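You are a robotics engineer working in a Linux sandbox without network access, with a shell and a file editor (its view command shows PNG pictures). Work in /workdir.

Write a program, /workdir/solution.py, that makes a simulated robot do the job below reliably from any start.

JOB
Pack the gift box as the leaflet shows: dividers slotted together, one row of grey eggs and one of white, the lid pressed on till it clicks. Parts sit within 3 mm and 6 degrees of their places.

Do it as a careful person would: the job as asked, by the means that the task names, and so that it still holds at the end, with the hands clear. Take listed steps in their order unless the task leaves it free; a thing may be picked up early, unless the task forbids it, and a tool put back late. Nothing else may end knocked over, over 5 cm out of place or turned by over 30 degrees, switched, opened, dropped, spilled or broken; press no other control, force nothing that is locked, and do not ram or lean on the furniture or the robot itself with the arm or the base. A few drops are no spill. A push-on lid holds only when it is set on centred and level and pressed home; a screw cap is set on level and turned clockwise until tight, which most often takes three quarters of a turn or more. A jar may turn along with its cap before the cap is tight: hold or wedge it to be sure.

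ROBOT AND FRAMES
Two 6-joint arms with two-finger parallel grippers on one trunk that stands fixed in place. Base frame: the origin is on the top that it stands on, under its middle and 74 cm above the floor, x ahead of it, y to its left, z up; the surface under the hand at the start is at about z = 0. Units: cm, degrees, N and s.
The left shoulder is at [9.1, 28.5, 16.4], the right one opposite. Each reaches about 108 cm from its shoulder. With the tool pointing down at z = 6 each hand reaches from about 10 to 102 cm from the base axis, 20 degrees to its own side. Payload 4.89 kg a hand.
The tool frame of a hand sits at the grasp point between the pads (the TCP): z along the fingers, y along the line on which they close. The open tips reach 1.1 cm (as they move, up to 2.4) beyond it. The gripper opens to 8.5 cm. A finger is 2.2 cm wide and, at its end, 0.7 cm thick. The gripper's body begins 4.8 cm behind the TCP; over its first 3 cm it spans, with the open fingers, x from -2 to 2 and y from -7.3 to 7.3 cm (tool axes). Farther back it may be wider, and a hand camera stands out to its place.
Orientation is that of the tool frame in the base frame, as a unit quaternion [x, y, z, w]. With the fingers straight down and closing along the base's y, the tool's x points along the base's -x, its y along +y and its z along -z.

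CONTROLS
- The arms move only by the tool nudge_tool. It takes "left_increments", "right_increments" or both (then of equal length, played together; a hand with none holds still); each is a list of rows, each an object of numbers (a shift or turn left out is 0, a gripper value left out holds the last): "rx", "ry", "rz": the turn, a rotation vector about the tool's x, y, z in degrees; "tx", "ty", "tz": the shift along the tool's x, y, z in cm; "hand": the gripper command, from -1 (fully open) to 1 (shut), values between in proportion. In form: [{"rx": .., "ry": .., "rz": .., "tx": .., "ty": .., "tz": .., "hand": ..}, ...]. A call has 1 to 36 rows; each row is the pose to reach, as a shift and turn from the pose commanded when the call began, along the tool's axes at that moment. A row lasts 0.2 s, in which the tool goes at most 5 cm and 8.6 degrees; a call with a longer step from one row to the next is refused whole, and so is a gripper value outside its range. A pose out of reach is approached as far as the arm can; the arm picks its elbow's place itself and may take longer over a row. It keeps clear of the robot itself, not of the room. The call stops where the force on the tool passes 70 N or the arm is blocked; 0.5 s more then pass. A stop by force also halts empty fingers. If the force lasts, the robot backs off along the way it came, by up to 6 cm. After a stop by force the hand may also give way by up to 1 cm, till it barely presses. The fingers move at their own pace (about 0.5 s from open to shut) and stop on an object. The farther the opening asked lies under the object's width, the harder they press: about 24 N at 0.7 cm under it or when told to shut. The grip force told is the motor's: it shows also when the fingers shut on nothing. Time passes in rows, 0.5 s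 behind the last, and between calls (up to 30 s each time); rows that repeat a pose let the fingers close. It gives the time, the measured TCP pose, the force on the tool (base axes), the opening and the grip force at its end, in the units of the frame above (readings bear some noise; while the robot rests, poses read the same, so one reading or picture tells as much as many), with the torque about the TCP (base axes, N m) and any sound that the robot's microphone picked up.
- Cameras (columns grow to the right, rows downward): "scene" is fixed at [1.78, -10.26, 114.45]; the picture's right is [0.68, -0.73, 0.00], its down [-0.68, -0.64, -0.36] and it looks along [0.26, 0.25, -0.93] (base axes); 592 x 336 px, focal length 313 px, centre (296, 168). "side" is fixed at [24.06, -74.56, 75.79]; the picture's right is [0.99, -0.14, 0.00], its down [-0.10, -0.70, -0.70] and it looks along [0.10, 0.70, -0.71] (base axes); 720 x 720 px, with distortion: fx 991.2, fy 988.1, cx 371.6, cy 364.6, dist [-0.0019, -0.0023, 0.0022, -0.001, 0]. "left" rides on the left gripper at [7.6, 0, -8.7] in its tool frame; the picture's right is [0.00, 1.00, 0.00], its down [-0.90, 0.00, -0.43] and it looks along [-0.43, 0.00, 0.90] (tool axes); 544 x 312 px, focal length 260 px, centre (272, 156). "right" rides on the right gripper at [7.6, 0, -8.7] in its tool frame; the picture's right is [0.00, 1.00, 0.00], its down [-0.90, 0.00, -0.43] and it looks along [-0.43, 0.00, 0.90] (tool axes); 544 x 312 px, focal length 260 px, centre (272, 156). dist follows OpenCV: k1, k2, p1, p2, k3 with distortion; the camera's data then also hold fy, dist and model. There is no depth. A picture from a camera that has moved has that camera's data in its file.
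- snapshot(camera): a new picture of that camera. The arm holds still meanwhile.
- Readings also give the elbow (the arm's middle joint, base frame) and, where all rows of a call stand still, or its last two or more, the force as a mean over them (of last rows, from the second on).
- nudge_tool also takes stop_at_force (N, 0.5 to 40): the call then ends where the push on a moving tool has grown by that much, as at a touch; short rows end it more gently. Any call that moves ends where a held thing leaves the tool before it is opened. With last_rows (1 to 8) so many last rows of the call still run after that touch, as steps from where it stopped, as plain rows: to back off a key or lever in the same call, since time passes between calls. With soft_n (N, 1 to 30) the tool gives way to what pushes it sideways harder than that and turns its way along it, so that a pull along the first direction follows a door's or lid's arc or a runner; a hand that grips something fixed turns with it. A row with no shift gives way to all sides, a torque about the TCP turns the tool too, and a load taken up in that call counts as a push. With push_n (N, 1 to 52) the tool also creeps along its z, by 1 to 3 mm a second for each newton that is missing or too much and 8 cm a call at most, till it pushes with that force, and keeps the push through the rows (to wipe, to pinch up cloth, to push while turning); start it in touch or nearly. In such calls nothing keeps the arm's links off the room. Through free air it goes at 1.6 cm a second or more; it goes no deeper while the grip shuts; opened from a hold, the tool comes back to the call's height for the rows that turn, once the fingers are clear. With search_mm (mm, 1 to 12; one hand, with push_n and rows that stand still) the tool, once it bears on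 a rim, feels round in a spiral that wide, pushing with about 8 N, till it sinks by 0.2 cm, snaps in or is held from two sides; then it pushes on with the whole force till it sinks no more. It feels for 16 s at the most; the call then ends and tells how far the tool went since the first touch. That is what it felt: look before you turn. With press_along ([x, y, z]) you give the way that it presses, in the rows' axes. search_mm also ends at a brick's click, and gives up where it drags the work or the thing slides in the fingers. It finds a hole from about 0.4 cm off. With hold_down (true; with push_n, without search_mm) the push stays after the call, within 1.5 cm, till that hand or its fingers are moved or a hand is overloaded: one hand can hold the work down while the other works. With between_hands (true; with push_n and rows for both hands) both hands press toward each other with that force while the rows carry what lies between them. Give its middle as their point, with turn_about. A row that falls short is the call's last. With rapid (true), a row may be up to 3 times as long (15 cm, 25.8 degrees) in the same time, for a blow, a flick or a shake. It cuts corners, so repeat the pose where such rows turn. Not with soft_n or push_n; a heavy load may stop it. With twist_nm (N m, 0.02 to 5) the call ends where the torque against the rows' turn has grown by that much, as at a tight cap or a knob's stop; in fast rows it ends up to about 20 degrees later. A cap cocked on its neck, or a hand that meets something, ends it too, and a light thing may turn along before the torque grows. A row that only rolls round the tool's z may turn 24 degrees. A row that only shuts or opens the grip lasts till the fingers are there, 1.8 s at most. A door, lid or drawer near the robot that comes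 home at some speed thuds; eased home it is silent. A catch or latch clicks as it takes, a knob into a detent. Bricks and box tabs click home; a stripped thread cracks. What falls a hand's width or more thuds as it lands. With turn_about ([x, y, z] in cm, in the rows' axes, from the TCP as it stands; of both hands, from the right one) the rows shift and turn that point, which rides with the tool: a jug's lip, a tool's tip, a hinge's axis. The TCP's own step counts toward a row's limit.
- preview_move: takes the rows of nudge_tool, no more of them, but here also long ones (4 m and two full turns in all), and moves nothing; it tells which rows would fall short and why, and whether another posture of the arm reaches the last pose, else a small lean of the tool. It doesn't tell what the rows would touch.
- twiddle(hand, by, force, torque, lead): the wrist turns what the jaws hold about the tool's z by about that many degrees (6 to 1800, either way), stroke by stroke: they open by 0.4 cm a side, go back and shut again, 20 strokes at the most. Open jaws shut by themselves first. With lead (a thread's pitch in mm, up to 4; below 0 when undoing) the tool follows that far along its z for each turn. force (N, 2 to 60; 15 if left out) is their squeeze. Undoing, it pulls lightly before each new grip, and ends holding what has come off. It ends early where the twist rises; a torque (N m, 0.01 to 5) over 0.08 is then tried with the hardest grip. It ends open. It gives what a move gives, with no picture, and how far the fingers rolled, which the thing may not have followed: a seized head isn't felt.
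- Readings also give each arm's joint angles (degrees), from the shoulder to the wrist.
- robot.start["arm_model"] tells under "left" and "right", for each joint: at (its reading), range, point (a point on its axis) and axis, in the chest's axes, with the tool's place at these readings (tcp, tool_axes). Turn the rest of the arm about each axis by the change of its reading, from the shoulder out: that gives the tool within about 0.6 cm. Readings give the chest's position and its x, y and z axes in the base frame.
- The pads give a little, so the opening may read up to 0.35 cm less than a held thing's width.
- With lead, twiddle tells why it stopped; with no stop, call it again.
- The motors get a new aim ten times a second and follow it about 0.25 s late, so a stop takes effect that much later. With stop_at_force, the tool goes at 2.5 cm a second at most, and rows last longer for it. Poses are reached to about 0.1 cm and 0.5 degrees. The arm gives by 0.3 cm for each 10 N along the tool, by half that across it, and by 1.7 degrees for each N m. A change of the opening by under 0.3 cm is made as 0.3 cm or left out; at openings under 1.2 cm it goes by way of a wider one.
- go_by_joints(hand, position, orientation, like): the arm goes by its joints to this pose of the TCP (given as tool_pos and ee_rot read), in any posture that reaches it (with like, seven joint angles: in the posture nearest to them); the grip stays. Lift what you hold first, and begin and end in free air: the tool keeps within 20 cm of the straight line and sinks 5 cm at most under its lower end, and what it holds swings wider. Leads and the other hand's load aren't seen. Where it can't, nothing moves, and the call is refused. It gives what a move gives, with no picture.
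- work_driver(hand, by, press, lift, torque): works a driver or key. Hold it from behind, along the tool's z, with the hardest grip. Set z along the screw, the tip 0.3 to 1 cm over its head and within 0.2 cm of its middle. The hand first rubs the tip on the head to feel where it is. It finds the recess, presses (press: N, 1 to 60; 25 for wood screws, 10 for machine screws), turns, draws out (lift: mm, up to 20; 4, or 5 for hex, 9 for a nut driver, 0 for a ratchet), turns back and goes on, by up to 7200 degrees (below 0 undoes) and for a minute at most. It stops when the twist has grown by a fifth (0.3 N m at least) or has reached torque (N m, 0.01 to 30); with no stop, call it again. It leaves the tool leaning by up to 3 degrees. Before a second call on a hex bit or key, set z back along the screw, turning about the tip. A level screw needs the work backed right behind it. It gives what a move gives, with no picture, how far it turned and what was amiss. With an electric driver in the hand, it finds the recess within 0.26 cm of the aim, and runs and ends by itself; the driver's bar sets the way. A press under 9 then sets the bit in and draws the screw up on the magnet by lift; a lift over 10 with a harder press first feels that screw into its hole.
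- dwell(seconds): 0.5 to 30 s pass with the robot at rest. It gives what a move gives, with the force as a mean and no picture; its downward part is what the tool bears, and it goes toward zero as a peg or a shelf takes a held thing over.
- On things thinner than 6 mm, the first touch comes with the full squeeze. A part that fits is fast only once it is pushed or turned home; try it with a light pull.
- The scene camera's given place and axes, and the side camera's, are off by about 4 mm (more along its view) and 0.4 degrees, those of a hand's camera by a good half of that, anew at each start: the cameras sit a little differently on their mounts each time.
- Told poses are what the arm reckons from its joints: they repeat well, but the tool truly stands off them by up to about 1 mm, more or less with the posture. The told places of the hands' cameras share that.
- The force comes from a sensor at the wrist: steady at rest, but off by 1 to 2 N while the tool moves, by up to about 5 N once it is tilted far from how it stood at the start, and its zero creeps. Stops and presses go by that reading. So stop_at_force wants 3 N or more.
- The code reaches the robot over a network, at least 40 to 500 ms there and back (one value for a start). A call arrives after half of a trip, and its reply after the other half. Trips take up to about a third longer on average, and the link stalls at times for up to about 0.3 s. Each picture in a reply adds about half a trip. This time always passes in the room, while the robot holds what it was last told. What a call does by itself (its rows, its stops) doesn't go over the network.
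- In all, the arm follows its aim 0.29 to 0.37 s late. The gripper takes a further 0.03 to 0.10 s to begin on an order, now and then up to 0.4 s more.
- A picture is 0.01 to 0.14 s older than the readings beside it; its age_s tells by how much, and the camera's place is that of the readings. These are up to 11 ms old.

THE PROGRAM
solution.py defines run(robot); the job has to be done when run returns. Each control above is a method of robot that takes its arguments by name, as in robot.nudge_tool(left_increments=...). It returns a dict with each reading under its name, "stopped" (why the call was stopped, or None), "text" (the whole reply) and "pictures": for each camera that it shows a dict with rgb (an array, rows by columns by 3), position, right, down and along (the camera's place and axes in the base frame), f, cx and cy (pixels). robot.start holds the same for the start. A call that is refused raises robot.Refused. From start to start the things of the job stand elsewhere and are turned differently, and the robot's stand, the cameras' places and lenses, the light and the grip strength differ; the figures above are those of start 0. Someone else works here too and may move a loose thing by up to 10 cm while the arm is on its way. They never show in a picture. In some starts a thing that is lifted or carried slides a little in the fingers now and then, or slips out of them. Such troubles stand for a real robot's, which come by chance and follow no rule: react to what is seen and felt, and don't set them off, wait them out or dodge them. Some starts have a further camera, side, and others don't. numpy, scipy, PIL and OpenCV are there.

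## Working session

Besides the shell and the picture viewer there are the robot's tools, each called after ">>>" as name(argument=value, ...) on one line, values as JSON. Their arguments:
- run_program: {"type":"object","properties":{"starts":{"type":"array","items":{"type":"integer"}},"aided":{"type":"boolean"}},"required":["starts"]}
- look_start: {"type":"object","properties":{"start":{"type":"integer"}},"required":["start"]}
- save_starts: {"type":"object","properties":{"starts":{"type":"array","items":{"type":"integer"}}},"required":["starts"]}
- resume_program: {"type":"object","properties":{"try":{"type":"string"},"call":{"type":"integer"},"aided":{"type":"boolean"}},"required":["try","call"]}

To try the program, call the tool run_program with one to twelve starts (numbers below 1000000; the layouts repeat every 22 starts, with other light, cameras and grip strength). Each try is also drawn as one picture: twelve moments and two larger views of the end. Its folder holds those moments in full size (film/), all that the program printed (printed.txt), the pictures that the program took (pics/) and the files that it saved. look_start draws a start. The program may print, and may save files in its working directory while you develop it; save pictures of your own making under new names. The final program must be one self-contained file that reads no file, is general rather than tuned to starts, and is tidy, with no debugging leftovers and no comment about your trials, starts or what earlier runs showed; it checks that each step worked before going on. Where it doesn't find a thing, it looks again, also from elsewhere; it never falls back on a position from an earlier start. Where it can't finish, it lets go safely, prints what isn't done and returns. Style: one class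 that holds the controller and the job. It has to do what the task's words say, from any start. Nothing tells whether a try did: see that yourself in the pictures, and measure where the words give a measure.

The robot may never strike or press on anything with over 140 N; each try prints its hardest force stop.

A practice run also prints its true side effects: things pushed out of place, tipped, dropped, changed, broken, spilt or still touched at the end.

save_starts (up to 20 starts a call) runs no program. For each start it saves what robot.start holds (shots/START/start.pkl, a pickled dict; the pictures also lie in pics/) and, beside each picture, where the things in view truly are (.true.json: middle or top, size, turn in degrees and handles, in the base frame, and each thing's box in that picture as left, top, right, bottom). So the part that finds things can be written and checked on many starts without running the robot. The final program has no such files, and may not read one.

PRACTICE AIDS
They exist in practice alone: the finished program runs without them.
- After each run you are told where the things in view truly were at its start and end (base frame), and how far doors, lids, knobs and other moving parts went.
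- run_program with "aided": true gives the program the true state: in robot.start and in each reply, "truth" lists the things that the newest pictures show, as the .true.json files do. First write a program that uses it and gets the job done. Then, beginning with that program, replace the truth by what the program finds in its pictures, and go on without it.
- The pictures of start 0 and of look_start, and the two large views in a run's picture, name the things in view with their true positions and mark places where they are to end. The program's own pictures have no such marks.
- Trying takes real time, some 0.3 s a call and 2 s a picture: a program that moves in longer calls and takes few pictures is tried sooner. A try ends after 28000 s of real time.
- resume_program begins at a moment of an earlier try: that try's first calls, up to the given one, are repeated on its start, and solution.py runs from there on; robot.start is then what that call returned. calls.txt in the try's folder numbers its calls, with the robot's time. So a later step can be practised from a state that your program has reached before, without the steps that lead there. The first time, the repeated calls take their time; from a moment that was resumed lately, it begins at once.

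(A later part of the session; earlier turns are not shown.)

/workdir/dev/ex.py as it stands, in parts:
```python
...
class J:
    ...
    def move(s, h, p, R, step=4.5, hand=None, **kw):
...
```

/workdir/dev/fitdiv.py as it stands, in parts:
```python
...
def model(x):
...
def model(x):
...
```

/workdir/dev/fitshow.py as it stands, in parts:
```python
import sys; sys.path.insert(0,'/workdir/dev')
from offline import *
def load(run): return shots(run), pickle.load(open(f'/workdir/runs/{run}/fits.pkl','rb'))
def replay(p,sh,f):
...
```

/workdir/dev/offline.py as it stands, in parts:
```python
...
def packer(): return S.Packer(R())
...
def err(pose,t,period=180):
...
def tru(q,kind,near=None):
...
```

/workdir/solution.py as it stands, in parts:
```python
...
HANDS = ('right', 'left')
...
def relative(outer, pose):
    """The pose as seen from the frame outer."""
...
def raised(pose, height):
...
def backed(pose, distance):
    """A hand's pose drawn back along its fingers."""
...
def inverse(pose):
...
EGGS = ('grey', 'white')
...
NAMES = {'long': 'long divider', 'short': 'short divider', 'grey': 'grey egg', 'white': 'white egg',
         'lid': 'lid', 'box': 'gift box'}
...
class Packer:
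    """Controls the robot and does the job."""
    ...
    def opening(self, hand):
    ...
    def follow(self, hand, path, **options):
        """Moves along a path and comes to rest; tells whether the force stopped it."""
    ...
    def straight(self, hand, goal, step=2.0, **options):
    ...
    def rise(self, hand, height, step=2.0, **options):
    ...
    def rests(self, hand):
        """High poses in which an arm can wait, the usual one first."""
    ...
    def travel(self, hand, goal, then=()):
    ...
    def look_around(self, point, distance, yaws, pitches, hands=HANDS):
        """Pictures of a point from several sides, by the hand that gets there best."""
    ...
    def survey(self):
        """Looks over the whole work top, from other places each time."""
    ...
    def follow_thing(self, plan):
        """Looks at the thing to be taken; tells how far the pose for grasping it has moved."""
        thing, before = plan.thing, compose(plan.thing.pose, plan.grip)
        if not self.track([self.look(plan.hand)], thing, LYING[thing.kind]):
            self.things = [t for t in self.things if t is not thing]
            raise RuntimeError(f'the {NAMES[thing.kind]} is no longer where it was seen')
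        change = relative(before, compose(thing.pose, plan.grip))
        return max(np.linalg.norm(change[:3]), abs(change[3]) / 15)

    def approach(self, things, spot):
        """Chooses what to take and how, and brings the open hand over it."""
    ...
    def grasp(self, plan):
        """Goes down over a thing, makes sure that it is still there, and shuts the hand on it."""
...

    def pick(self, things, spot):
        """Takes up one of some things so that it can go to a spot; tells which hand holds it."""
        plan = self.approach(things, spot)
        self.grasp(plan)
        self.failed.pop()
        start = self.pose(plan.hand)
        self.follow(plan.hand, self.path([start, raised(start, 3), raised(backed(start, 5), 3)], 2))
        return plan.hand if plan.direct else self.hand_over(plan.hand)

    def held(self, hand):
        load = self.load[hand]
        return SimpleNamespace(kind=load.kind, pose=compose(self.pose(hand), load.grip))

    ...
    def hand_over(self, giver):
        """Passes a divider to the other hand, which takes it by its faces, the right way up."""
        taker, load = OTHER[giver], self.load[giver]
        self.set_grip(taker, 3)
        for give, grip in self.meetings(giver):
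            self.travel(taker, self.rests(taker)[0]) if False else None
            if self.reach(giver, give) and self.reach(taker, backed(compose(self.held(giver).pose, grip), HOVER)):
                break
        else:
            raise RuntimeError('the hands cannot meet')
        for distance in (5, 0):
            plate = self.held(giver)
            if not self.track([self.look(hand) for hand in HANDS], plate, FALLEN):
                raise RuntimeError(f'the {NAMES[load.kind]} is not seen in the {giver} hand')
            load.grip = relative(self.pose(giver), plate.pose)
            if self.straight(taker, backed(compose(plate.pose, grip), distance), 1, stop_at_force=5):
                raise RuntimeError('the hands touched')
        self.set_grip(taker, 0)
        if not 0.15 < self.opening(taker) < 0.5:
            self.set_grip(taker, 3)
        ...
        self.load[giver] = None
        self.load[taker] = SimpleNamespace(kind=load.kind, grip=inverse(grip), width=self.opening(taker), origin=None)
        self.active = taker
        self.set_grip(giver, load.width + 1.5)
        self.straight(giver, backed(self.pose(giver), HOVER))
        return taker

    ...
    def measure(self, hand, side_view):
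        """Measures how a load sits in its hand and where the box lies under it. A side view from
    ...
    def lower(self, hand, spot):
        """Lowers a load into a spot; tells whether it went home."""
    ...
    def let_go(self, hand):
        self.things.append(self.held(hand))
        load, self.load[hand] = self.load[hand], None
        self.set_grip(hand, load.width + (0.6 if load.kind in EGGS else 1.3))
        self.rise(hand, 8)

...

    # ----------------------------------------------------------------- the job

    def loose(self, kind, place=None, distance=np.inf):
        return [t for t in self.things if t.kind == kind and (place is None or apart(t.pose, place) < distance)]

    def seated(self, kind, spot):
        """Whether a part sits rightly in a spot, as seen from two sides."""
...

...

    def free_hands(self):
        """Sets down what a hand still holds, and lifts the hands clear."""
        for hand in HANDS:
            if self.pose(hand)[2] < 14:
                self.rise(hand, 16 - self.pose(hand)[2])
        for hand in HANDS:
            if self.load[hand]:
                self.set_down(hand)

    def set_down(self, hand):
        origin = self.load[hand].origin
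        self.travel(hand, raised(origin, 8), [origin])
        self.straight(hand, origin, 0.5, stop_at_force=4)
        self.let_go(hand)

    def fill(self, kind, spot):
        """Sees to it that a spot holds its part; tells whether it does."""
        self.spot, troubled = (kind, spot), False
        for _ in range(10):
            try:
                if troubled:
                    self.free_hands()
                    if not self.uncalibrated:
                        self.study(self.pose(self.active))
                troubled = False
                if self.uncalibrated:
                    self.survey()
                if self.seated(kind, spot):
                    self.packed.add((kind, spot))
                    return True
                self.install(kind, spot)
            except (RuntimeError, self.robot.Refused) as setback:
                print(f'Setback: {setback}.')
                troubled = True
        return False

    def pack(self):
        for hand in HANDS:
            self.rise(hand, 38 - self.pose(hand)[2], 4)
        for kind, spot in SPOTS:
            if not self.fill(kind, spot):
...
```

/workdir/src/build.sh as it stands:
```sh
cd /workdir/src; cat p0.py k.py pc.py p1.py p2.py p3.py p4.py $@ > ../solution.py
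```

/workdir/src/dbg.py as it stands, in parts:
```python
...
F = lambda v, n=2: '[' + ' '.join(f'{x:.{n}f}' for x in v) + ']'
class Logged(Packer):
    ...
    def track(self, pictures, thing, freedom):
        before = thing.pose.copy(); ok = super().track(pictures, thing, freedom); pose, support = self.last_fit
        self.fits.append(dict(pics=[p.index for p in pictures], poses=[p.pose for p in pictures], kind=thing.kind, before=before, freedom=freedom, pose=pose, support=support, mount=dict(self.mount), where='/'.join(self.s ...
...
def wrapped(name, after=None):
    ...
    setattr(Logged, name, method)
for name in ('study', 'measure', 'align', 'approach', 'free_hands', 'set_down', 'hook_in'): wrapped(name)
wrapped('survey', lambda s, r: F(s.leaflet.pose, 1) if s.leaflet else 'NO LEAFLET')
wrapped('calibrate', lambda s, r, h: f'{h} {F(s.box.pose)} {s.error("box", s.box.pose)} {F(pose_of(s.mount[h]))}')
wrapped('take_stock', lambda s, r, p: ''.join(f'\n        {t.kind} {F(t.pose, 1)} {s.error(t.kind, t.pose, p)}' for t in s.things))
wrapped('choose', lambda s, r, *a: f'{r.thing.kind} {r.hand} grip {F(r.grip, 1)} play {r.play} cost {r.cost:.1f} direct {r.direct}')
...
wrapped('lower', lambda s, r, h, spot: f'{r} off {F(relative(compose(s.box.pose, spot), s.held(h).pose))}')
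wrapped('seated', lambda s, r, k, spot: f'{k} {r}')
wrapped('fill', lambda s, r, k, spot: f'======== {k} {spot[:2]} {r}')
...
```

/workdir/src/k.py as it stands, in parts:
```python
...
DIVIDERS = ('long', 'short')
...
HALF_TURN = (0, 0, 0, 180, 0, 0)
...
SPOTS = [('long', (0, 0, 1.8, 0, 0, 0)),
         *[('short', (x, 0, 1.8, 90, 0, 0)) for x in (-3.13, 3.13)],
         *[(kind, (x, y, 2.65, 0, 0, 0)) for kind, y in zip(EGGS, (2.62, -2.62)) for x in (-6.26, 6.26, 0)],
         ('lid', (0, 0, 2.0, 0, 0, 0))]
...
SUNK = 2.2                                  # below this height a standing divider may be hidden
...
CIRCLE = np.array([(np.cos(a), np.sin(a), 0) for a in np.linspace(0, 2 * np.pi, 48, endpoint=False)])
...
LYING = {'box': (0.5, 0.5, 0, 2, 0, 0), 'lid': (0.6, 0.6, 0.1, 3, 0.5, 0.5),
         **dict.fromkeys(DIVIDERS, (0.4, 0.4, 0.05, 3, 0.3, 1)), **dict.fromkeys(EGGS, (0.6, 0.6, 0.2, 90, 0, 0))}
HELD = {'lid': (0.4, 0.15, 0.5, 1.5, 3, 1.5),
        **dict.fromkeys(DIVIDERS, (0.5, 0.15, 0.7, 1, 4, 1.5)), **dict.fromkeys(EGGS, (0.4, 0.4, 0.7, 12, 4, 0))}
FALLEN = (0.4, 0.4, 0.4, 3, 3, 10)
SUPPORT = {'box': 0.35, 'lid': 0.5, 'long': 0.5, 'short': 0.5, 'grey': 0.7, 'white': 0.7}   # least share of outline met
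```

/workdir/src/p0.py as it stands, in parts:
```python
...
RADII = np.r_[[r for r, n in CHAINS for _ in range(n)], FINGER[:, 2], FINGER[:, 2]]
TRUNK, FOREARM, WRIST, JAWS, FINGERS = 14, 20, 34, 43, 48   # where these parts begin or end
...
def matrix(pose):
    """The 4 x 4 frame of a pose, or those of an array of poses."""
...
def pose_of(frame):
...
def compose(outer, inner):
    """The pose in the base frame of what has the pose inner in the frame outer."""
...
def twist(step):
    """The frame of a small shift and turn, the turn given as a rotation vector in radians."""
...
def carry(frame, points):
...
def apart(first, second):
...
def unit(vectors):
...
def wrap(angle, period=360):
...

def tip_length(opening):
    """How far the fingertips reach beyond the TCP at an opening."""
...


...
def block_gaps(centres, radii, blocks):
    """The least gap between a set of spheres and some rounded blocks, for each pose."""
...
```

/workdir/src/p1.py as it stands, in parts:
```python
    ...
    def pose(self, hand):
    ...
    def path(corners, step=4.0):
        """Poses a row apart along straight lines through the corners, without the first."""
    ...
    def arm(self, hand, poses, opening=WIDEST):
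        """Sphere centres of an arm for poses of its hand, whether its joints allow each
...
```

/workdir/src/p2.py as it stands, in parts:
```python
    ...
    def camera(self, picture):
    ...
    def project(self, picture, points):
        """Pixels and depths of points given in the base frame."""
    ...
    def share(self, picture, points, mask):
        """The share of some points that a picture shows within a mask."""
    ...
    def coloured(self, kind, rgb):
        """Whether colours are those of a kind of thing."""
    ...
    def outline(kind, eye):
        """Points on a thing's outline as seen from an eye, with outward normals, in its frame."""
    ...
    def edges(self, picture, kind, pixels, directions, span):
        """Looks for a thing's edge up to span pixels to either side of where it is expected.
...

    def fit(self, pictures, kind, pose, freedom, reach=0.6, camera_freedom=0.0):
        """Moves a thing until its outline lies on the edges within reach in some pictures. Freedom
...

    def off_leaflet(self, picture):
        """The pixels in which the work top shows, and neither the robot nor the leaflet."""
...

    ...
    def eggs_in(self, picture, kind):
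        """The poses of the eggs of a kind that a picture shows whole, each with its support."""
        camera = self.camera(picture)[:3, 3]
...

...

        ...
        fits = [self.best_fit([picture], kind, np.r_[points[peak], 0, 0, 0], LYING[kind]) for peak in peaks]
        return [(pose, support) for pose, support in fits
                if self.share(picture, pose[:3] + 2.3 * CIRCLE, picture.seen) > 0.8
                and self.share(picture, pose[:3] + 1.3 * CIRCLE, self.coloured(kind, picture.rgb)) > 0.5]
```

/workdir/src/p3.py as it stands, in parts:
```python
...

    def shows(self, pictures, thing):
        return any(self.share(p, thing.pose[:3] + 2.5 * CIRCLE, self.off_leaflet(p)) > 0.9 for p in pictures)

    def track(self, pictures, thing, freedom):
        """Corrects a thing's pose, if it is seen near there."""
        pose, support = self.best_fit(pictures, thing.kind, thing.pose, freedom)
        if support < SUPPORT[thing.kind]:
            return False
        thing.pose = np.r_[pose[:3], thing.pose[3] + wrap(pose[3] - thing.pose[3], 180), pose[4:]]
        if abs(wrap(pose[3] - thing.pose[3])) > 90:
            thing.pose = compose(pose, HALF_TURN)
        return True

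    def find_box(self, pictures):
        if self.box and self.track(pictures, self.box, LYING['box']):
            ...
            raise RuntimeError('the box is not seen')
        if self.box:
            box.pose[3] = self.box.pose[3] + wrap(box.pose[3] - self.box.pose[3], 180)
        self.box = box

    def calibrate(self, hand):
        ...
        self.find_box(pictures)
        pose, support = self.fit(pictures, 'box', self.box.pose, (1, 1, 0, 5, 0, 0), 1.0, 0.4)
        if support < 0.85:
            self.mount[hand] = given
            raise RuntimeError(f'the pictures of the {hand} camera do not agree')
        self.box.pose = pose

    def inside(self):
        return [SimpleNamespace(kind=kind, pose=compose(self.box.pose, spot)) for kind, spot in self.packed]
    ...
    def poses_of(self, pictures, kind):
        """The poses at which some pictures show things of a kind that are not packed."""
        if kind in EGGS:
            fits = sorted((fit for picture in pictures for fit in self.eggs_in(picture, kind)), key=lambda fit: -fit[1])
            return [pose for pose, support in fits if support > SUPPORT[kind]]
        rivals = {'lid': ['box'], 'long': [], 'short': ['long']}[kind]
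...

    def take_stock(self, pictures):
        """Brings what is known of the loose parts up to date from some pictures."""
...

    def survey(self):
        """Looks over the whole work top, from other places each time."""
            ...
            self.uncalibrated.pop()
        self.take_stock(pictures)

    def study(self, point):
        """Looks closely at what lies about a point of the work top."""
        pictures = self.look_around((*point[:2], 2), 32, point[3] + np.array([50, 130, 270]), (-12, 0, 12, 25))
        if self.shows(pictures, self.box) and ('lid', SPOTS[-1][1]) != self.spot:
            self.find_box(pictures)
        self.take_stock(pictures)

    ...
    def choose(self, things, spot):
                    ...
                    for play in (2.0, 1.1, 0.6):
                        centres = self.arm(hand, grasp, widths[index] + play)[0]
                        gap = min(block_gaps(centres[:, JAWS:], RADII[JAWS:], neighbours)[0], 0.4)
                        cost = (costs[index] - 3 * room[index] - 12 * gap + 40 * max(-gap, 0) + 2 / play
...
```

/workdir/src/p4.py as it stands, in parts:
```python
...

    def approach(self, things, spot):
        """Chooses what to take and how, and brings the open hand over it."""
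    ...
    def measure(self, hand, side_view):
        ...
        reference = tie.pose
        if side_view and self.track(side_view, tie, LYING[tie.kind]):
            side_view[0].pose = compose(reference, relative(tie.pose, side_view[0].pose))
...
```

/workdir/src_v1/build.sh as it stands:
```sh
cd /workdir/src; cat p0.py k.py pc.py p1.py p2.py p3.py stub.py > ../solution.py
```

View /tmp/a.png

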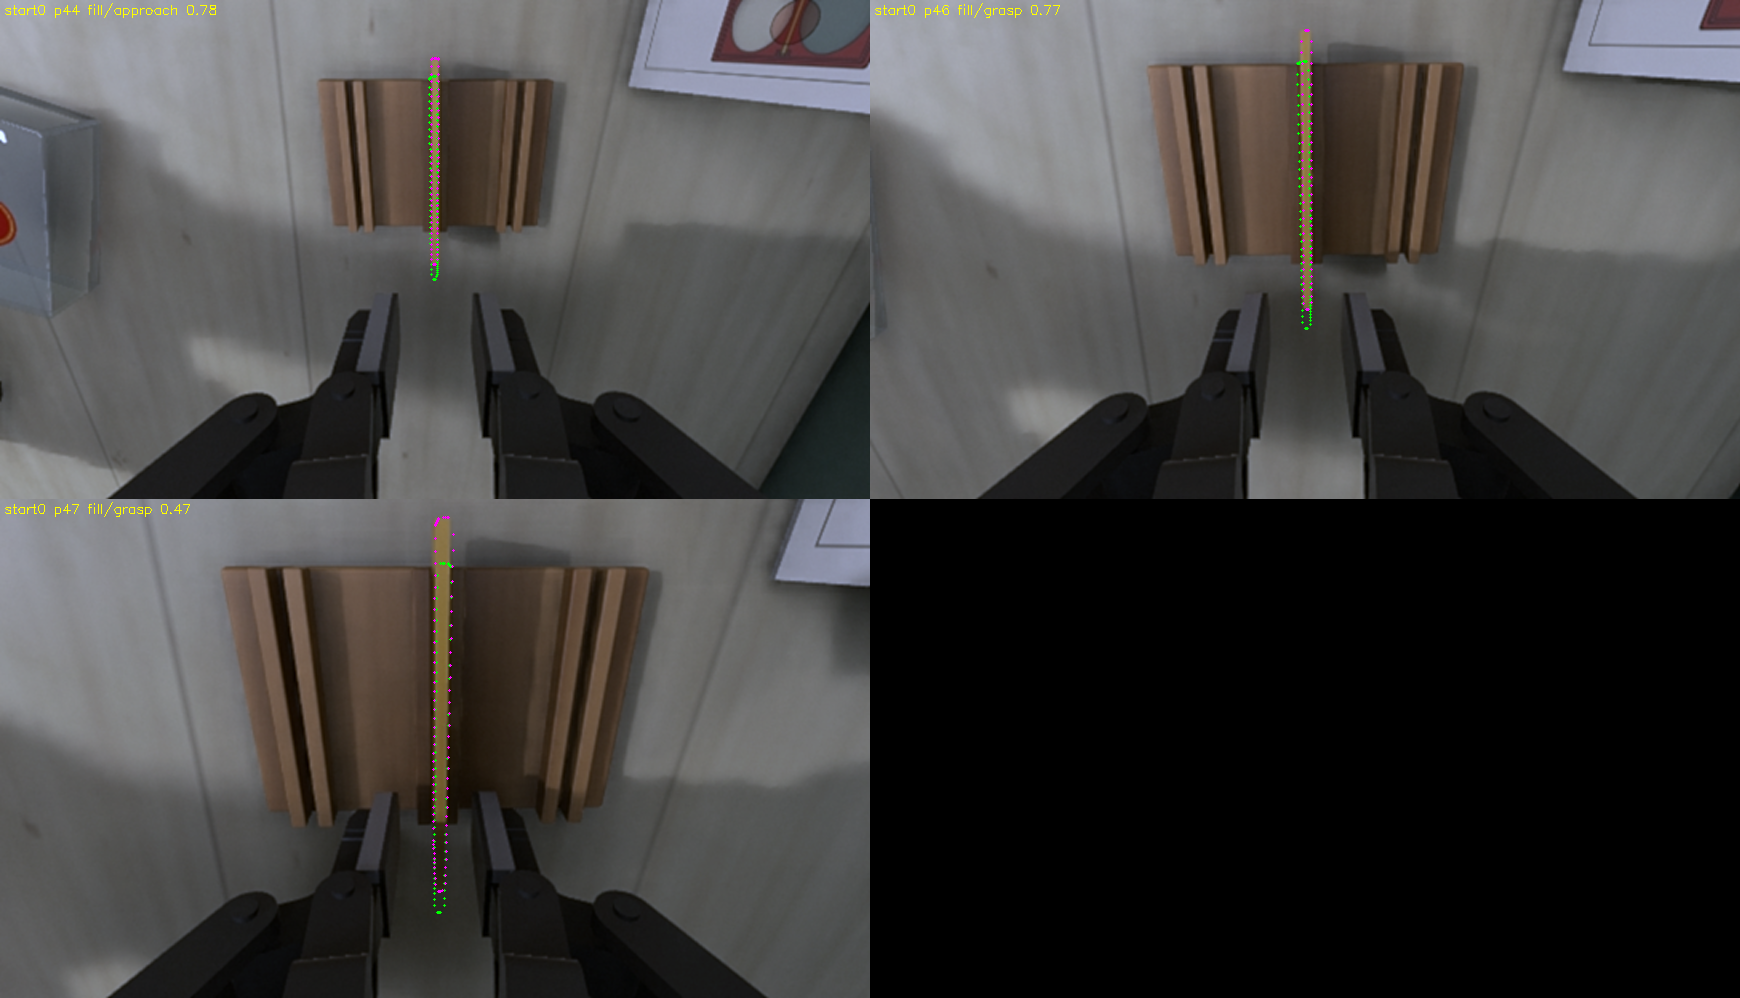

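```bash
cd /workdir && python - <<'E'
import re
def sub(f,a,b):
    s=open(f).read(); assert s.count(a)==1,(f,a,s.count(a)); open(f,'w').write(s.replace(a,b))
def between(f,a,b,new):
    s=open(f).read(); i=s.index(a); j=s.index(b,i); open(f,'w').write(s[:i]+new+s[j:])
between('src/p2.py','    def fit(self','    def off_leaflet','''    def fit(self, pictures, kind, pose, freedom, reach=0.6, start=np.zeros(6), camera_freedom=0.0):
        """Moves a thing until its outline lies on the edges within reach in some pictures. Freedom
        is how far each figure of its pose may be off, with x along its heading. Gives its pose, the
        share of its outline that was met, and its move in units of the freedom; start is a first
        guess at that move. With camera_freedom the camera's mount is corrected as well."""
        scale = np.r_[freedom[:3], np.radians(freedom[:2:-1]), camera_freedom * np.repeat([1, 0.02], 3)]
        axes, tilt = matrix((*pose[:4], 0, 0)) @ twist(start * scale[:6]), matrix((0, 0, 0, 0, *pose[4:]))
        moved, support = np.r_[start, np.zeros(6)], 0.0
        distance = min(apart(self.camera(picture)[:3, 3], pose) for picture in pictures)
        for span in np.r_[np.geomspace(np.clip(reach * pictures[0].f / distance, 3, 24), 2, 6).round(), 2]:
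            found = []
            for picture in pictures:
                to_camera = np.linalg.inv(self.camera(picture)) @ axes
                points, normals = self.outline(kind, np.linalg.inv(to_camera @ tilt)[:3, 3]) @ tilt[:3, :3].T
                if kind in DIVIDERS:
                    exposed = points[:, 2] > min(-0.7, SUNK - axes[2, 3])
                    points, normals = points[exposed], normals[exposed]
                local, turned = carry(to_camera, points), normals @ to_camera[:3, :3].T
                pixels, depth = self.project(picture, carry(axes, points))
                gain = picture.f / depth / np.linalg.norm(turned[:, :2], axis=1)
                rows = np.c_[normals, np.cross(points, normals), -turned, -np.cross(local, turned)]
                found.append((rows * gain[:, None] * scale, *self.edges(picture, kind, pixels, unit(turned[:, :2]), span)))
            rows, offsets, clarity, in_view = map(np.concatenate, zip(*found))
            step = np.zeros(12)
            for tolerance in (0.5 * span, 0.25 * span, 0.2 * span):
                weights = clarity / (1 + ((offsets - rows @ step) / tolerance) ** 2) ** 2 / (0.15 * span + 0.3) ** 2
                step = np.linalg.solve(rows.T * weights @ rows + np.eye(12), rows.T * weights @ offsets - moved)
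            moved += step
            met = (clarity * in_view) @ (np.abs(offsets - rows @ step) < 0.9)
            support = met / max(in_view.sum(), 0.3 * len(rows) / len(pictures))
            axes = axes @ twist(step[:6] * scale[:6])
            self.mount[pictures[0].hand] = self.mount[pictures[0].hand] @ twist(step[6:] * scale[6:])
        return SimpleNamespace(pose=pose_of(axes @ tilt), support=support, move=moved[:6])

    def best_fit(self, pictures, kind, pose, freedom):
        """As fit, but tries again and again from other starts. Of fits that are about as good,
        the one with the smaller move is taken."""
        def merit(fit):
            return fit.support - 0.02 * np.minimum(fit.move ** 2, 6).sum()

        reach = min(3 * freedom[0], 1.2)
        best = self.fit(pictures, kind, pose, freedom, reach)
        for k in range(1, 12):
            if merit(best) < 0.95:
                start = 2 * (k * np.sqrt([2, 3, 7, 13, 11, 5]) % 1) - 1 + k % 2 * best.move
                trial = self.fit(pictures, kind, pose, freedom, reach * (1, 0.4, 0.65)[k % 3], start)
                best = max(best, trial, key=merit)
        return best

''')
sub('src/p2.py','''        """The poses of the eggs of a kind that a picture shows whole, each with its support."""''','''        """Fits of the eggs of a kind that a picture shows whole."""''')
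sub('src/p2.py','''        return [(pose, support) for pose, support in fits
                if self.share(picture, pose[:3] + 2.3 * CIRCLE, picture.seen) > 0.8
                and self.share(picture, pose[:3] + 1.3 * CIRCLE, self.coloured(kind, picture.rgb)) > 0.5]''','''        return [fit for fit in fits if fit.support > SUPPORT[kind]
                and self.share(picture, fit.pose[:3] + 2.3 * CIRCLE, picture.seen) > 0.8
                and self.share(picture, fit.pose[:3] + 1.3 * CIRCLE, self.coloured(kind, picture.rgb)) > 0.5]''')
between('src/p3.py','    def track(self','    def find_box','''    def track(self, pictures, thing, freedom):
        """Corrects a thing's pose, if it is seen near there."""
        fit = self.best_fit(pictures, thing.kind, thing.pose, freedom)
        if fit.support >= SUPPORT[thing.kind]:
            thing.pose = facing(fit.pose, thing.pose)
        return fit.support >= SUPPORT[thing.kind]

''')
sub('src/p3.py','''        if self.box:
            box.pose[3] = self.box.pose[3] + wrap(box.pose[3] - self.box.pose[3], 180)
        self.box = box''','''        if self.box:
            box.pose = facing(box.pose, self.box.pose)
        self.box = box''')
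sub('src/p3.py','''        pose, support = self.fit(pictures, 'box', self.box.pose, (1, 1, 0, 5, 0, 0), 1.0, 0.4)
        if support < 0.85:''','''        fit = self.fit(pictures, 'box', self.box.pose, (1, 1, 0, 5, 0, 0), 1.0, camera_freedom=0.4)
        if fit.support < 0.85:''')
sub('src/p3.py','''        self.box.pose = pose

    def inside''','''        self.box.pose = fit.pose

    def inside''')
sub('src/p3.py','''            fits = sorted((fit for picture in pictures for fit in self.eggs_in(picture, kind)), key=lambda fit: -fit[1])
            return [pose for pose, support in fits if support > SUPPORT[kind]]''','''            fits = [fit for picture in pictures for fit in self.eggs_in(picture, kind)]
            return [fit.pose for fit in sorted(fits, key=lambda fit: -fit.support)]''')
between('src/p3.py','    def take_stock','    def survey','''    def take_stock(self, pictures, point, radius):
        """Finds anew the loose parts within a radius of a point."""
        for kind in dict.fromkeys(kind for kind, spot in SPOTS if (kind, spot) not in self.packed):
            found = [SimpleNamespace(kind=kind, pose=pose) for pose in self.poses_of(pictures, kind)]
            self.things = [t for t in self.things if t.kind != kind or apart(t.pose, point) > radius]
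            for thing in found:
                if all(t.kind != kind or apart(t.pose, thing.pose) > 2 for t in self.things + self.inside()):
                    self.things.append(thing)

''')
sub('src/p3.py','''        self.take_stock(pictures)

    def study''','''        self.take_stock(pictures, self.box.pose, np.inf)

    def study''')
sub('src/p3.py','''        if self.shows(pictures, self.box) and ('lid', SPOTS[-1][1]) != self.spot:
            self.find_box(pictures)
        self.take_stock(pictures)''','''        if apart(point, self.box.pose) < 15:
            self.track(pictures, self.box, LYING['box'])
        self.take_stock(pictures, np.r_[point[:2], 2], 13)''')
between('src/p3.py','    def shows','    def track','')
sub('src/p3.py','''                        centres = self.arm(hand, grasp, widths[index] + play)[0]
                        gap = min(block_gaps(centres[:, JAWS:], RADII[JAWS:], neighbours)[0], 0.4)''','''                        centres = np.concatenate([self.arm(hand, grasp, widths[index] + p)[0] for p in (0, play)])
                        gap = min(block_gaps(centres[:, JAWS:], RADII[JAWS:], neighbours).min(), 0.4)''')
sub('src/p0.py','''def tip_length''','''def facing(pose, model):
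    """Of a pose and the same one turned end for end, the one that heads as a model does."""
    return pose if abs(wrap(pose[3] - model[3])) < 90 else compose(pose, HALF_TURN)


def tip_length''')
sub('src/k.py',"(0.4, 0.4, 0.7, 12, 4, 0)","(0.4, 0.4, 0.7, 12, 0, 0)")
sub('src/k.py',"**dict.fromkeys(DIVIDERS, (0.4, 0.4, 0.05, 3, 0.3, 1))","**dict.fromkeys(DIVIDERS, (0.15, 0.4, 0.05, 3, 0.3, 1))")
sub('src/k.py',"FALLEN = ","TIED = (0.15, 0.15, 0, 0.5, 0, 0)\nFALLEN = ")
sub('src/p2.py',"reach = min(3 * freedom[0], 1.2)","reach = min(3 * max(freedom[:2]), 1.2)")
sub('src/p4.py',"self.track(side_view, tie, LYING[tie.kind])","self.track(side_view, tie, TIED)")
sub('src/dbg.py',"pose, support = self.last_fit","pose, support = self.last_fit.pose, self.last_fit.support")
sub('src/dbg.py',"lambda s, r, p: ''.join(","lambda s, r, p, *a: ''.join(")
E
sh src/build.sh dbg.py; cat > dev/refit.py <<'E'
import sys; sys.path.insert(0,'/workdir/dev')
from fitshow import *
p=packer()
for run in sys.argv[2:]:
    sh,fits=load(run)
    for f in fits:
        if f['kind'] not in sys.argv[1].split(','): continue
        if 'stock' in f['where'] or 'survey' in f['where']: continue
        Q=replay(p,sh,f); k=f['kind']; fr=f['freedom']
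        if 'approach' in f['where'] or 'grasp' in f['where']: fr=S.LYING[k]
        if 'measure' in f['where']: fr=S.HELD[k] if k!='box' else S.LYING[k] if sh[f['pics'][0]]['load'] else S.TIED
        r=p.best_fit(Q,k,f['before'],fr); t=tru(Q[0],k,r.pose)
        if t is None: continue
        print(run,f['pics'],f['where'],k,'before',err(f['before'],t),'old %.2f'%f['support'],err(f['pose'],t),'new %.2f'%r.support,err(r.pose,t))
E
python dev/refit.py short,long,box 010_start0 | grep -v "study\|seated box" | cut -c12-230 | head -50
```

```text
[18] fill/approach long before [-0.03  0.04  0.13 -0.16  0.    0.  ] old 0.66 [ 0.08  0.05  0.11  0.02 -0.07 -1.09] new 0.65 [ 0.12  0.07  0.12 -0.01  0.01 -0.37]
[19] fill/grasp long before [ 0.08  0.05  0.11  0.02 -0.07 -1.09] old 0.59 [ 0.13  0.05  0.07 -0.1  -0.04 -0.93] new 0.59 [ 0.12  0.04  0.1  -0.12 -0.04 -1.22]
[20] fill/grasp long before [ 0.13  0.05  0.07 -0.1  -0.04 -0.93] old 0.58 [ 0.1   0.04  0.1  -0.1   0.22 -0.45] new 0.58 [ 0.12  0.04  0.07 -0.1  -0.01 -0.49]
[22] align/measure box before [-0.08  0.02  0.    0.46  0.    0.  ] old 1.00 [ 0.05 -0.07  0.    0.06  0.    0.  ] new 1.00 [ 0.05 -0.07  0.    0.06  0.    0.  ]
[21] align/measure box before [ 0.05 -0.07  0.    0.06  0.    0.  ] old 1.00 [ 0.04 -0.03  0.    0.11  0.    0.  ] new 1.00 [ 0.04 -0.03  0.    0.11  0.    0.  ]
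[22, 21] align/measure long before [ 0.14 -0.04  0.09  0.32  0.22 -0.11] old 0.94 [ 0.09  0.   -0.05  0.71  0.03  1.15] new 0.94 [ 0.09  0.   -0.05  0.72  0.04  1.15]
[24] align/measure box before [ 0.05 -0.07  0.    0.06  0.    0.  ] old 0.96 [ 0.07 -0.08  0.    0.23  0.    0.  ] new 0.96 [ 0.07 -0.08  0.    0.23  0.    0.  ]
[23] align/measure box before [ 0.07 -0.08  0.    0.23  0.    0.  ] old 0.94 [-0.   -0.03  0.   -0.03  0.    0.  ] new 0.94 [-0.   -0.03  0.   -0.02  0.    0.  ]
[24, 23] align/measure long before [ 0.05  0.1  -0.03  0.3   0.09 -0.07] old 0.88 [ 0.02  0.11 -0.05  0.42 -0.55  0.24] new 0.89 [ 0.02  0.11 -0.05  0.43 -0.46  0.19]
[25, 26] fill/seated long before [ 0.06  0.09 -0.06 -0.16 -0.32  0.35] old 0.80 [-0.07  0.27  0.18 -0.13 -0.07 10.43] new 0.80 [-0.07  0.27  0.18 -0.12 -0.07 10.49]
[30] fill/approach short before [-0.02 -0.12  0.27 -0.31  0.    0.  ] old 0.77 [-0.19  0.09  0.25 -0.81 -0.06 -1.17] new 0.73 [-0.18  0.1   0.26 -0.93  0.01 -0.28]
[31] fill/grasp short before [-0.19  0.09  0.25 -0.81 -0.06 -1.17] old 0.86 [ 0.42 -0.01  0.27  0.24 -0.15 -0.52] new 0.79 [-0.24 -0.01  0.25  0.41 -0.06 -0.48]
[32] fill/grasp short before [ 0.42 -0.01  0.27  0.24 -0.15 -0.52] old 0.69 [ 0.58 -0.01  0.27  0.17  0.08  1.  ] new 0.54 [ 0.41 -0.02  0.28 -0.18 -0.11  0.52]
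[34] align/measure box before [-0.01  0.21  0.   -0.12  0.    0.  ] old 0.96 [-0.05 -0.09  0.   -0.23  0.    0.  ] new 0.96 [-0.05 -0.09  0.   -0.23  0.    0.  ]
[33] align/measure box before [-0.05 -0.09  0.   -0.23  0.    0.  ] old 0.91 [ 1.18  0.05  0.   -0.41  0.    0.  ] new 0.79 [-0.1   0.05  0.   -0.41  0.    0.  ]
[34, 33] align/measure short before [ 0.53  0.06  0.23 -0.03  0.16 -0.2 ] old 0.70 [ 0.17  0.08  0.98  0.3  -0.79  0.65] new 0.71 [ 0.17  0.08  0.98  0.38 -0.69  0.69]
[36] align/measure box before [-0.05 -0.09  0.   -0.23  0.    0.  ] old 0.82 [ 0.   -0.06  0.   -0.06  0.    0.  ] new 0.82 [ 0.   -0.06  0.   -0.06  0.    0.  ]
[35] align/measure box before [ 0.   -0.06  0.   -0.06  0.    0.  ] old 0.91 [-0.1  -0.03  0.    0.04  0.    0.  ] new 0.91 [-0.09 -0.03  0.    0.04  0.    0.  ]
[36, 35] align/measure short before [ 0.27  0.05  0.95 -0.04  0.19  0.18] old 0.88 [ 0.06  0.01 -0.07 -0.08  0.99 -3.19] new 0.81 [ 0.06  0.01 -0.08  0.15  1.7  -0.9 ]
[38] align/measure box before [ 0.   -0.06  0.   -0.06  0.    0.  ] old 0.96 [-0.01 -0.09  0.   -0.05  0.    0.  ] new 0.96 [-0.01 -0.09  0.   -0.05  0.    0.  ]
[37] align/measure box before [-0.01 -0.09  0.   -0.05  0.    0.  ] old 0.91 [-0.14 -0.03  0.    0.07  0.    0.  ] new 0.91 [-0.14 -0.03  0.    0.07  0.    0.  ]
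[38, 37] align/measure short before [ 0.05 -0.   -0.   -0.09 -0.49 -0.36] old 0.85 [ 0.05  0.01 -0.05  0.07 -1.29 -0.52] new 0.84 [ 0.05  0.01 -0.05  0.03 -1.41 -0.51]
[39, 40] fill/seated short before [ 0.02 -0.08 -0.05  0.74 -0.32  0.17] old 0.95 [ 0.04 -0.04  0.17  0.69 -0.43  1.2 ] new 0.93 [ 0.04 -0.09  0.17  0.68 -0.39 -0.73]
[44] fill/approach short before [-0.01  0.04  0.2   0.27  0.    0.  ] old 0.78 [ 0.81 -0.04  0.17  0.42  0.02  1.21] new 0.69 [ 0.01 -0.05  0.2   0.8  -0.01  0.4 ]
[45] fill/approach short before [ 0.81 -0.04  0.17  0.42  0.02  1.21] old 0.66 [ 0.91  0.06  0.08 -0.36  0.14  0.32] new 0.64 [ 0.93  0.07  0.16 -0.37  0.03  1.12]
[46] fill/grasp short before [ 0.91  0.06  0.08 -0.36  0.14  0.32] old 0.77 [ 0.92 -0.06  0.05  0.53  0.16  1.46] new 0.78 [ 0.94 -0.06  0.08  0.76  0.15  0.6 ]
[47] fill/grasp short before [ 0.92 -0.06  0.05  0.53  0.16  1.46] old 0.47 [ 0.91  0.02 -0.01 -0.07  0.32  1.34] new 0.46 [ 0.92  0.03  0.04 -0.09  0.14  1.79]
[54] fill/approach short before [0.   0.02 0.27 0.22 0.   0.  ] old 0.69 [-0.21  0.04  0.27 -0.49 -0.2  -0.9 ] new 0.67 [-0.19  0.06  0.26 -0.56  0.02 -0.28]
[55] fill/grasp short before [-0.21  0.04  0.27 -0.49 -0.2  -0.9 ] old 0.77 [-0.26  0.05  0.27 -0.42 -0.41 -1.77] new 0.60 [-0.25 -0.07  0.27  1.17 -0.2  -0.74]
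[56] fill/grasp short before [-0.26  0.05  0.27 -0.42 -0.41 -1.77] old 0.78 [ 0.64  0.02  0.29 -0.38 -0.05 -1.84] new 0.48 [-0.35  0.02  0.25 -0.28 -0.38 -1.77]
[63] fill/approach short before [-0.08  0.08  0.28  0.24  0.    0.  ] old 0.81 [-0.15  0.08  0.28 -0.19 -0.2  -1.05] new 0.81 [-0.14  0.09  0.28 -0.36  0.01 -0.15]
[64] fill/grasp short before [-0.15  0.08  0.28 -0.19 -0.2  -1.05] old 0.64 [ 0.11  0.01  0.26  0.2  -0.24 -0.87] new 0.60 [-0.17  0.07  0.28 -0.27 -0.19 -1.05]
[65] fill/grasp short before [ 0.11  0.01  0.26  0.2  -0.24 -0.87] old 0.79 [ 0.34  0.03  0.18  0.08 -0.2  -1.13] new 0.73 [ 0.09  0.04  0.26  0.16 -0.19 -1.12]
[67] align/measure box before [-0.1   0.07  0.    0.13  0.    0.  ] old 0.99 [0.02 0.01 0.   0.16 0.   0.  ] new 0.99 [0.02 0.01 0.   0.16 0.   0.  ]
[66] align/measure box before [0.02 0.01 0.   0.16 0.   0.  ] old 0.88 [-1.35  0.06  0.    0.25  0.    0.  ] new 0.80 [-0.03  0.06  0.    0.23  0.    0.  ]
[67, 66] align/measure short before [0.31 0.05 0.19 0.21 0.14 0.25] old 0.62 [ 0.06  0.06  0.99  0.03 -0.4   1.76] new 0.64 [ 0.38  0.09  0.97  0.35 -0.21  1.62]
[69] align/measure box before [0.02 0.01 0.   0.16 0.   0.  ] old 0.99 [-0.02  0.02  0.    0.27  0.    0.  ] new 0.99 [-0.02  0.02  0.    0.27  0.    0.  ]
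[68] align/measure box before [-0.02  0.02  0.    0.27  0.    0.  ] old 0.94 [-0.07 -0.01  0.    0.15  0.    0.  ] new 0.92 [-0.06 -0.01  0.    0.17  0.    0.  ]
[69, 68] align/measure short before [ 0.07  0.08  0.96  0.04 -0.08 -0.05] old 0.74 [ 0.08  0.04  0.1   0.14  0.01 -3.25] new 0.67 [ 0.08  0.03  0.02 -0.26 -0.36  0.27]
[71] align/measure box before [-0.02  0.02  0.    0.27  0.    0.  ] old 0.90 [-0.04  0.03  0.    0.28  0.    0.  ] new 0.90 [-0.04  0.03  0.    0.28  0.    0.  ]
[70] align/measure box before [-0.04  0.03  0.    0.28  0.    0.  ] old 0.90 [-0.06 -0.01  0.    0.14  0.    0.  ] new 0.90 [-0.06 -0.01  0.    0.15  0.    0.  ]
[71, 70] align/measure short before [ 0.04 -0.05  0.15 -0.42 -0.12 -0.15] old 0.78 [ 0.03 -0.08  0.2  -0.14 -0.07 -1.89] new 0.78 [ 0.03 -0.08  0.2  -0.15 -0.05 -1.84]
[72, 73] fill/seated short before [ 0.16 -0.03  0.22  0.05  0.06  0.09] old 0.84 [0.06 0.1  0.25 0.12 0.01 6.4 ] new 0.85 [0.07 0.07 0.25 0.13 0.03 5.11]
[77] align/measure box before [-0.01  0.04  0.    0.3   0.    0.  ] old 0.74 [-0.1   0.02  0.    0.3   0.    0.  ] new 0.64 [-0.01  0.02  0.    0.31  0.    0.  ]
[78] align/measure box before [-0.1   0.02  0.    0.3   0.    0.  ] old 0.87 [0.02 0.07 0.   0.29 0.   0.  ] new 0.87 [0.01 0.07 0.   0.29 0.   0.  ]
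[99] align/measure box before [-0.    0.02  0.   -0.3   0.    0.  ] old 0.78 [ 0.02 -0.07  0.    0.03  0.    0.  ] new 0.78 [ 0.02 -0.07  0.    0.03  0.    0.  ]
[100] align/measure box before [ 0.02 -0.07  0.    0.03  0.    0.  ] old 0.81 [ 0.02 -0.02  0.    0.07  0.    0.  ] new 0.81 [ 0.02 -0.02  0.    0.07  0.    0.  ]
[121] align/measure box before [-0.12 -0.03  0.   -0.21  0.    0.  ] old 0.68 [-0.01  0.    0.   -0.01  0.    0.  ] new 0.68 [-0.    0.    0.   -0.01  0.    0.  ]
[122] align/measure box before [-0.01  0.    0.   -0.01  0.    0.  ] old 0.98 [-0.03 -0.01  0.   -0.11  0.    0.  ] new 0.98 [-0.03 -0.01  0.   -0.11  0.    0.  ]
```

```bash
cd /workdir && python dev/fitshow.py /tmp/a.png 2 1.6 010_start0:box:33,35,25 010_start0:long:26 && python - <<'E'
import sys; sys.path.insert(0,'/workdir/dev')
from fitshow import *
sh,fits=load('010_start0')
for i in (33,35,25,26): print(i,S.F(sh[i]['reading'][sh[i]['hand']+'_tool_pos']))
E
```

```text
33 [28.40 8.15 24.20]
35 [28.40 8.15 24.20]
25 [28.41 -0.19 18.21]
26 [32.55 0.78 18.15]
```

View /tmp/a.png

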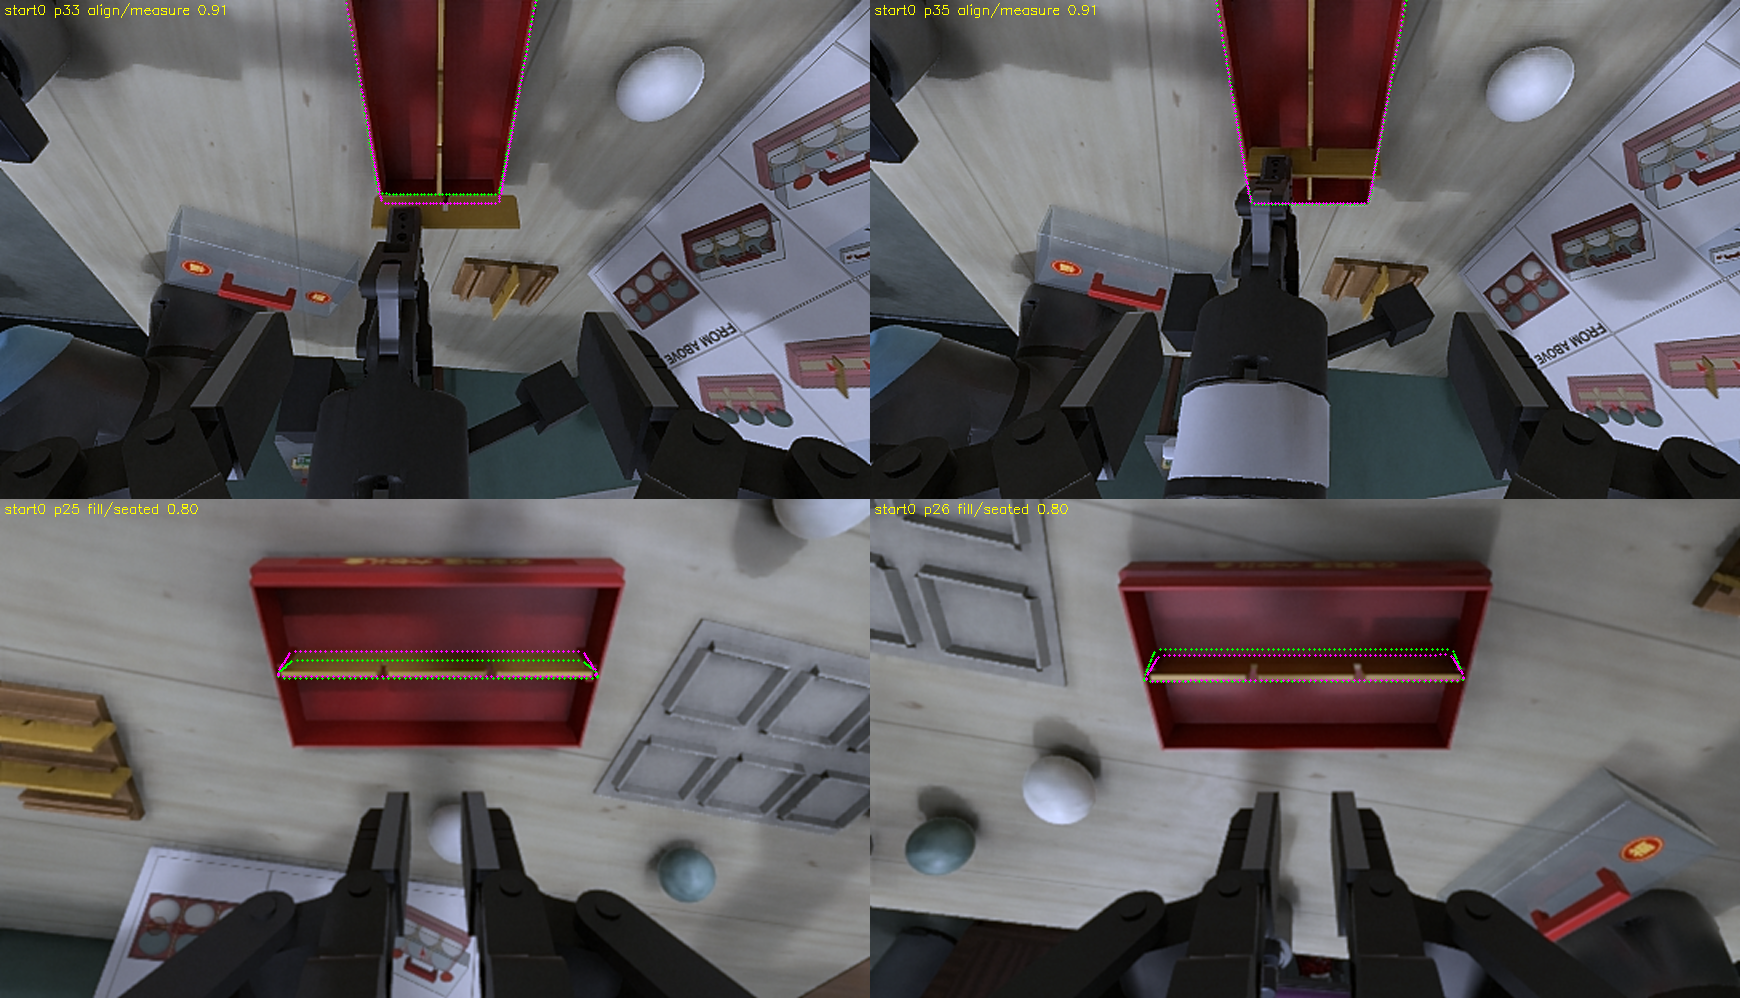

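```bash
cd /workdir && cat > dev/ed.py <<'E'
def sub(f,a,b):
    f='/workdir/src/'+f+'.py'; s=open(f).read(); assert s.count(a)==1,(f,a,s.count(a)); open(f,'w').write(s.replace(a,b))
def between(f,a,b,new):
    f='/workdir/src/'+f+'.py'; s=open(f).read(); i=s.index(a); j=s.index(b,i) if b else len(s); open(f,'w').write(s[:i]+new+s[j:])
E
python - <<'E'
import sys; sys.path.insert(0,'dev')
from ed import *
sub('p4',"            self.travel(taker, self.rests(taker)[0]) if False else None\n","")
sub('p4',"""        self.load[taker] = SimpleNamespace(kind=load.kind, grip=inverse(grip), width=self.opening(taker), origin=None)
""","""        origin = compose((*load.origin[:2], 1.4, load.origin[3], 0, 0), grip)
        self.load[taker] = SimpleNamespace(kind=load.kind, grip=inverse(grip), width=self.opening(taker), origin=origin)
""")
between('p4','    def pick(self','    def held','''    def lift(self, hand):
        start = self.pose(hand)
        self.follow(hand, self.path([start, raised(start, 3), raised(backed(start, 5), 3)], 2))

''')
sub('p4',"""        self.things = [t for t in self.things if t is not thing]

    def lift""","""        self.things = [t for t in self.things if t is not thing]
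        self.failed.pop()

    def lift""")
sub('p4',"""        self.things.append(self.held(hand))
        load, self.load[hand] = self.load[hand], None
""","""        thing, load, self.load[hand] = self.held(hand), self.load[hand], None
        if load.kind in EGGS:
            thing.pose[2:] = min(thing.pose[2], 2.65), thing.pose[3], 0, 0
        self.things.append(thing)
""")
sub('p4',"""    # ----------------------------------------------------------------- the job
""",'''    def set_right(self, hand, spot):
        """Shifts an egg that has been gripped in its cell to the middle of it."""
        self.rise(hand, 0.3)
        self.measure(hand, [])
        self.lower(hand, facing(spot, relative(self.box.pose, self.held(hand).pose)))
        self.let_go(hand)

    # ----------------------------------------------------------------- the job
''')
between('p4','    def seated(self','    def free_hands','''    def misfit(self, thing, spot):
        """How far a part is off its spot, seen from two sides, as a share of what is allowed."""
        kind = thing.kind
        pitches = (12, 0, 25) if kind in EGGS else (-25, -12, 0, 12)
        pictures = self.look_around(thing.pose, 26, thing.pose[3] + np.array([90, 270]), pitches)
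        if kind != 'lid':
            self.find_box(pictures)
        if not self.track(pictures, thing, PLACED[kind]):
            raise RuntimeError(f'the {NAMES[kind]} is not seen where it was put')
        x, y, z, yaw, pitch, _ = relative(compose(self.box.pose, spot), thing.pose)
        if kind == 'lid':
            return abs(z) if self.clicked else np.inf
        if kind in EGGS:
            return max(np.hypot(x, y) / 0.3, z / 0.8, abs(wrap(yaw, 180)) / 6)
        return max(np.hypot(x, y) / 0.45, z / 0.5, abs(wrap(yaw, 180)) / 6, abs(pitch) / 3.5)

    def install(self, kind, spot):
        """Fetches a part and puts it into a spot. One that lies wrongly there is taken first."""
        def candidates():
            return self.loose(kind, spot, 4.4 if kind in EGGS else 11) or self.loose(kind, spot, np.inf)

        if not candidates():
            self.survey()
        things = candidates()
        if things and kind in DIVIDERS:
            first = things[0].pose
            self.study(first)
            things = sorted(candidates(), key=lambda t: apart(t.pose, first))[:1]
        if not things:
            raise RuntimeError(f'no {NAMES[kind]} is seen')
        plan = self.approach(things, spot)
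        self.grasp(plan)
        if kind in EGGS and apart(plan.thing.pose, compose(self.box.pose, spot)) < 0.9:
            self.set_right(plan.hand, spot)
        else:
            self.lift(plan.hand)
            self.place(plan.hand if plan.direct else self.hand_over(plan.hand), spot)

''')
between('p4','    def loose(self','    def misfit','''    def loose(self, kind, spot, distance):
        """The parts of a kind that lie within a distance of a spot and are not yet known to sit well."""
        return [t for t in self.things if t.kind == kind and apart(t.pose, compose(self.box.pose, spot)) < distance]

''')
between('p4','    def free_hands',None,'''    def free_hands(self):
        """Lifts the hands clear, and sets down what one still holds where it was taken."""
        for hand in HANDS:
            if self.pose(hand)[2] < 14:
                self.rise(hand, 16 - self.pose(hand)[2])
        for hand in HANDS:
            if self.load[hand]:
                origin = self.load[hand].origin
                self.travel(hand, raised(origin, 8), [origin])
                self.straight(hand, origin, 0.5, stop_at_force=4)
                self.let_go(hand)

    def fill(self, kind, spot):
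        """Sees to it that a spot holds its part; tells whether it does. A part is set right until
        it sits well within what is allowed; the margin asked for shrinks each time."""
        self.failed, troubled, limit = [], False, 0.75
        for _ in range(12):
            try:
                if troubled:
                    self.free_hands()
                if self.uncalibrated:
                    self.survey()
                elif troubled:
                    self.study(self.pose(self.active))
                troubled = False
                for thing in self.loose(kind, spot, 1.5):
                    if self.misfit(thing, spot) < limit:
                        self.things = [t for t in self.things if t is not thing]
                        self.packed.add((kind, spot))
                        return True
                    limit = min(limit + 0.1, 1.3)
                self.install(kind, spot)
            except (RuntimeError, self.robot.Refused) as setback:
                print(f'Setback: {setback}.')
                troubled = True
        return False

    def pack(self):
        """Does the job. Every egg is looked at once more before the lid goes on."""
        for hand in HANDS:
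            self.rise(hand, 38 - self.pose(hand)[2], 4)
        for kind, spot in SPOTS[:-1] + SPOTS[3:]:
            if (kind, spot) in self.packed:
                self.packed.remove((kind, spot))
                self.things.append(SimpleNamespace(kind=kind, pose=compose(self.box.pose, spot)))
            if not self.fill(kind, spot):
                print('Not done:', ', '.join(NAMES[k] for k, s in SPOTS if (k, s) not in self.packed))
                break
        self.free_hands()


def run(robot):
    Packer(robot).pack()
''')
sub('k',"TIED = ","PLACED = {'lid': (0.4, 0.4, 0.4, 3, 2, 2), **dict.fromkeys(DIVIDERS, (0.3, 0.3, 0.5, 3, 3, 1)),\n          **dict.fromkeys(EGGS, (0.4, 0.4, 0.4, 30, 0, 0))}\nTIED = ")
sub('dbg',"wrapped('seated', lambda s, r, k, spot: f'{k} {r}')","wrapped('misfit', lambda s, r, t, spot: f'{t.kind} {r:.2f} {F(relative(compose(s.box.pose, spot), t.pose))} true {s.true_off(t.kind, spot)}')")
sub('dbg',"'free_hands', 'set_down', 'hook_in'","'free_hands', 'set_right', 'hook_in'")
sub('dbg',"    def track(self","""    def true_off(self, kind, spot):
        b = [t for t in self.truth if t.kind == 'box']; T = [t for t in self.truth if t.kind == kind]
        if not b or not T: return ''
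        place = compose(facing(b[0].pose, self.box.pose), spot); t = min(T, key=lambda t: apart(t.pose, place))
        return F(relative(place, facing(t.pose, place))[:4])
    def track(self""")
E
sh src/build.sh dbg.py; python -c "import solution"; python -m pyflakes solution.py 2>/dev/null | head
```

```text
(no output)
```

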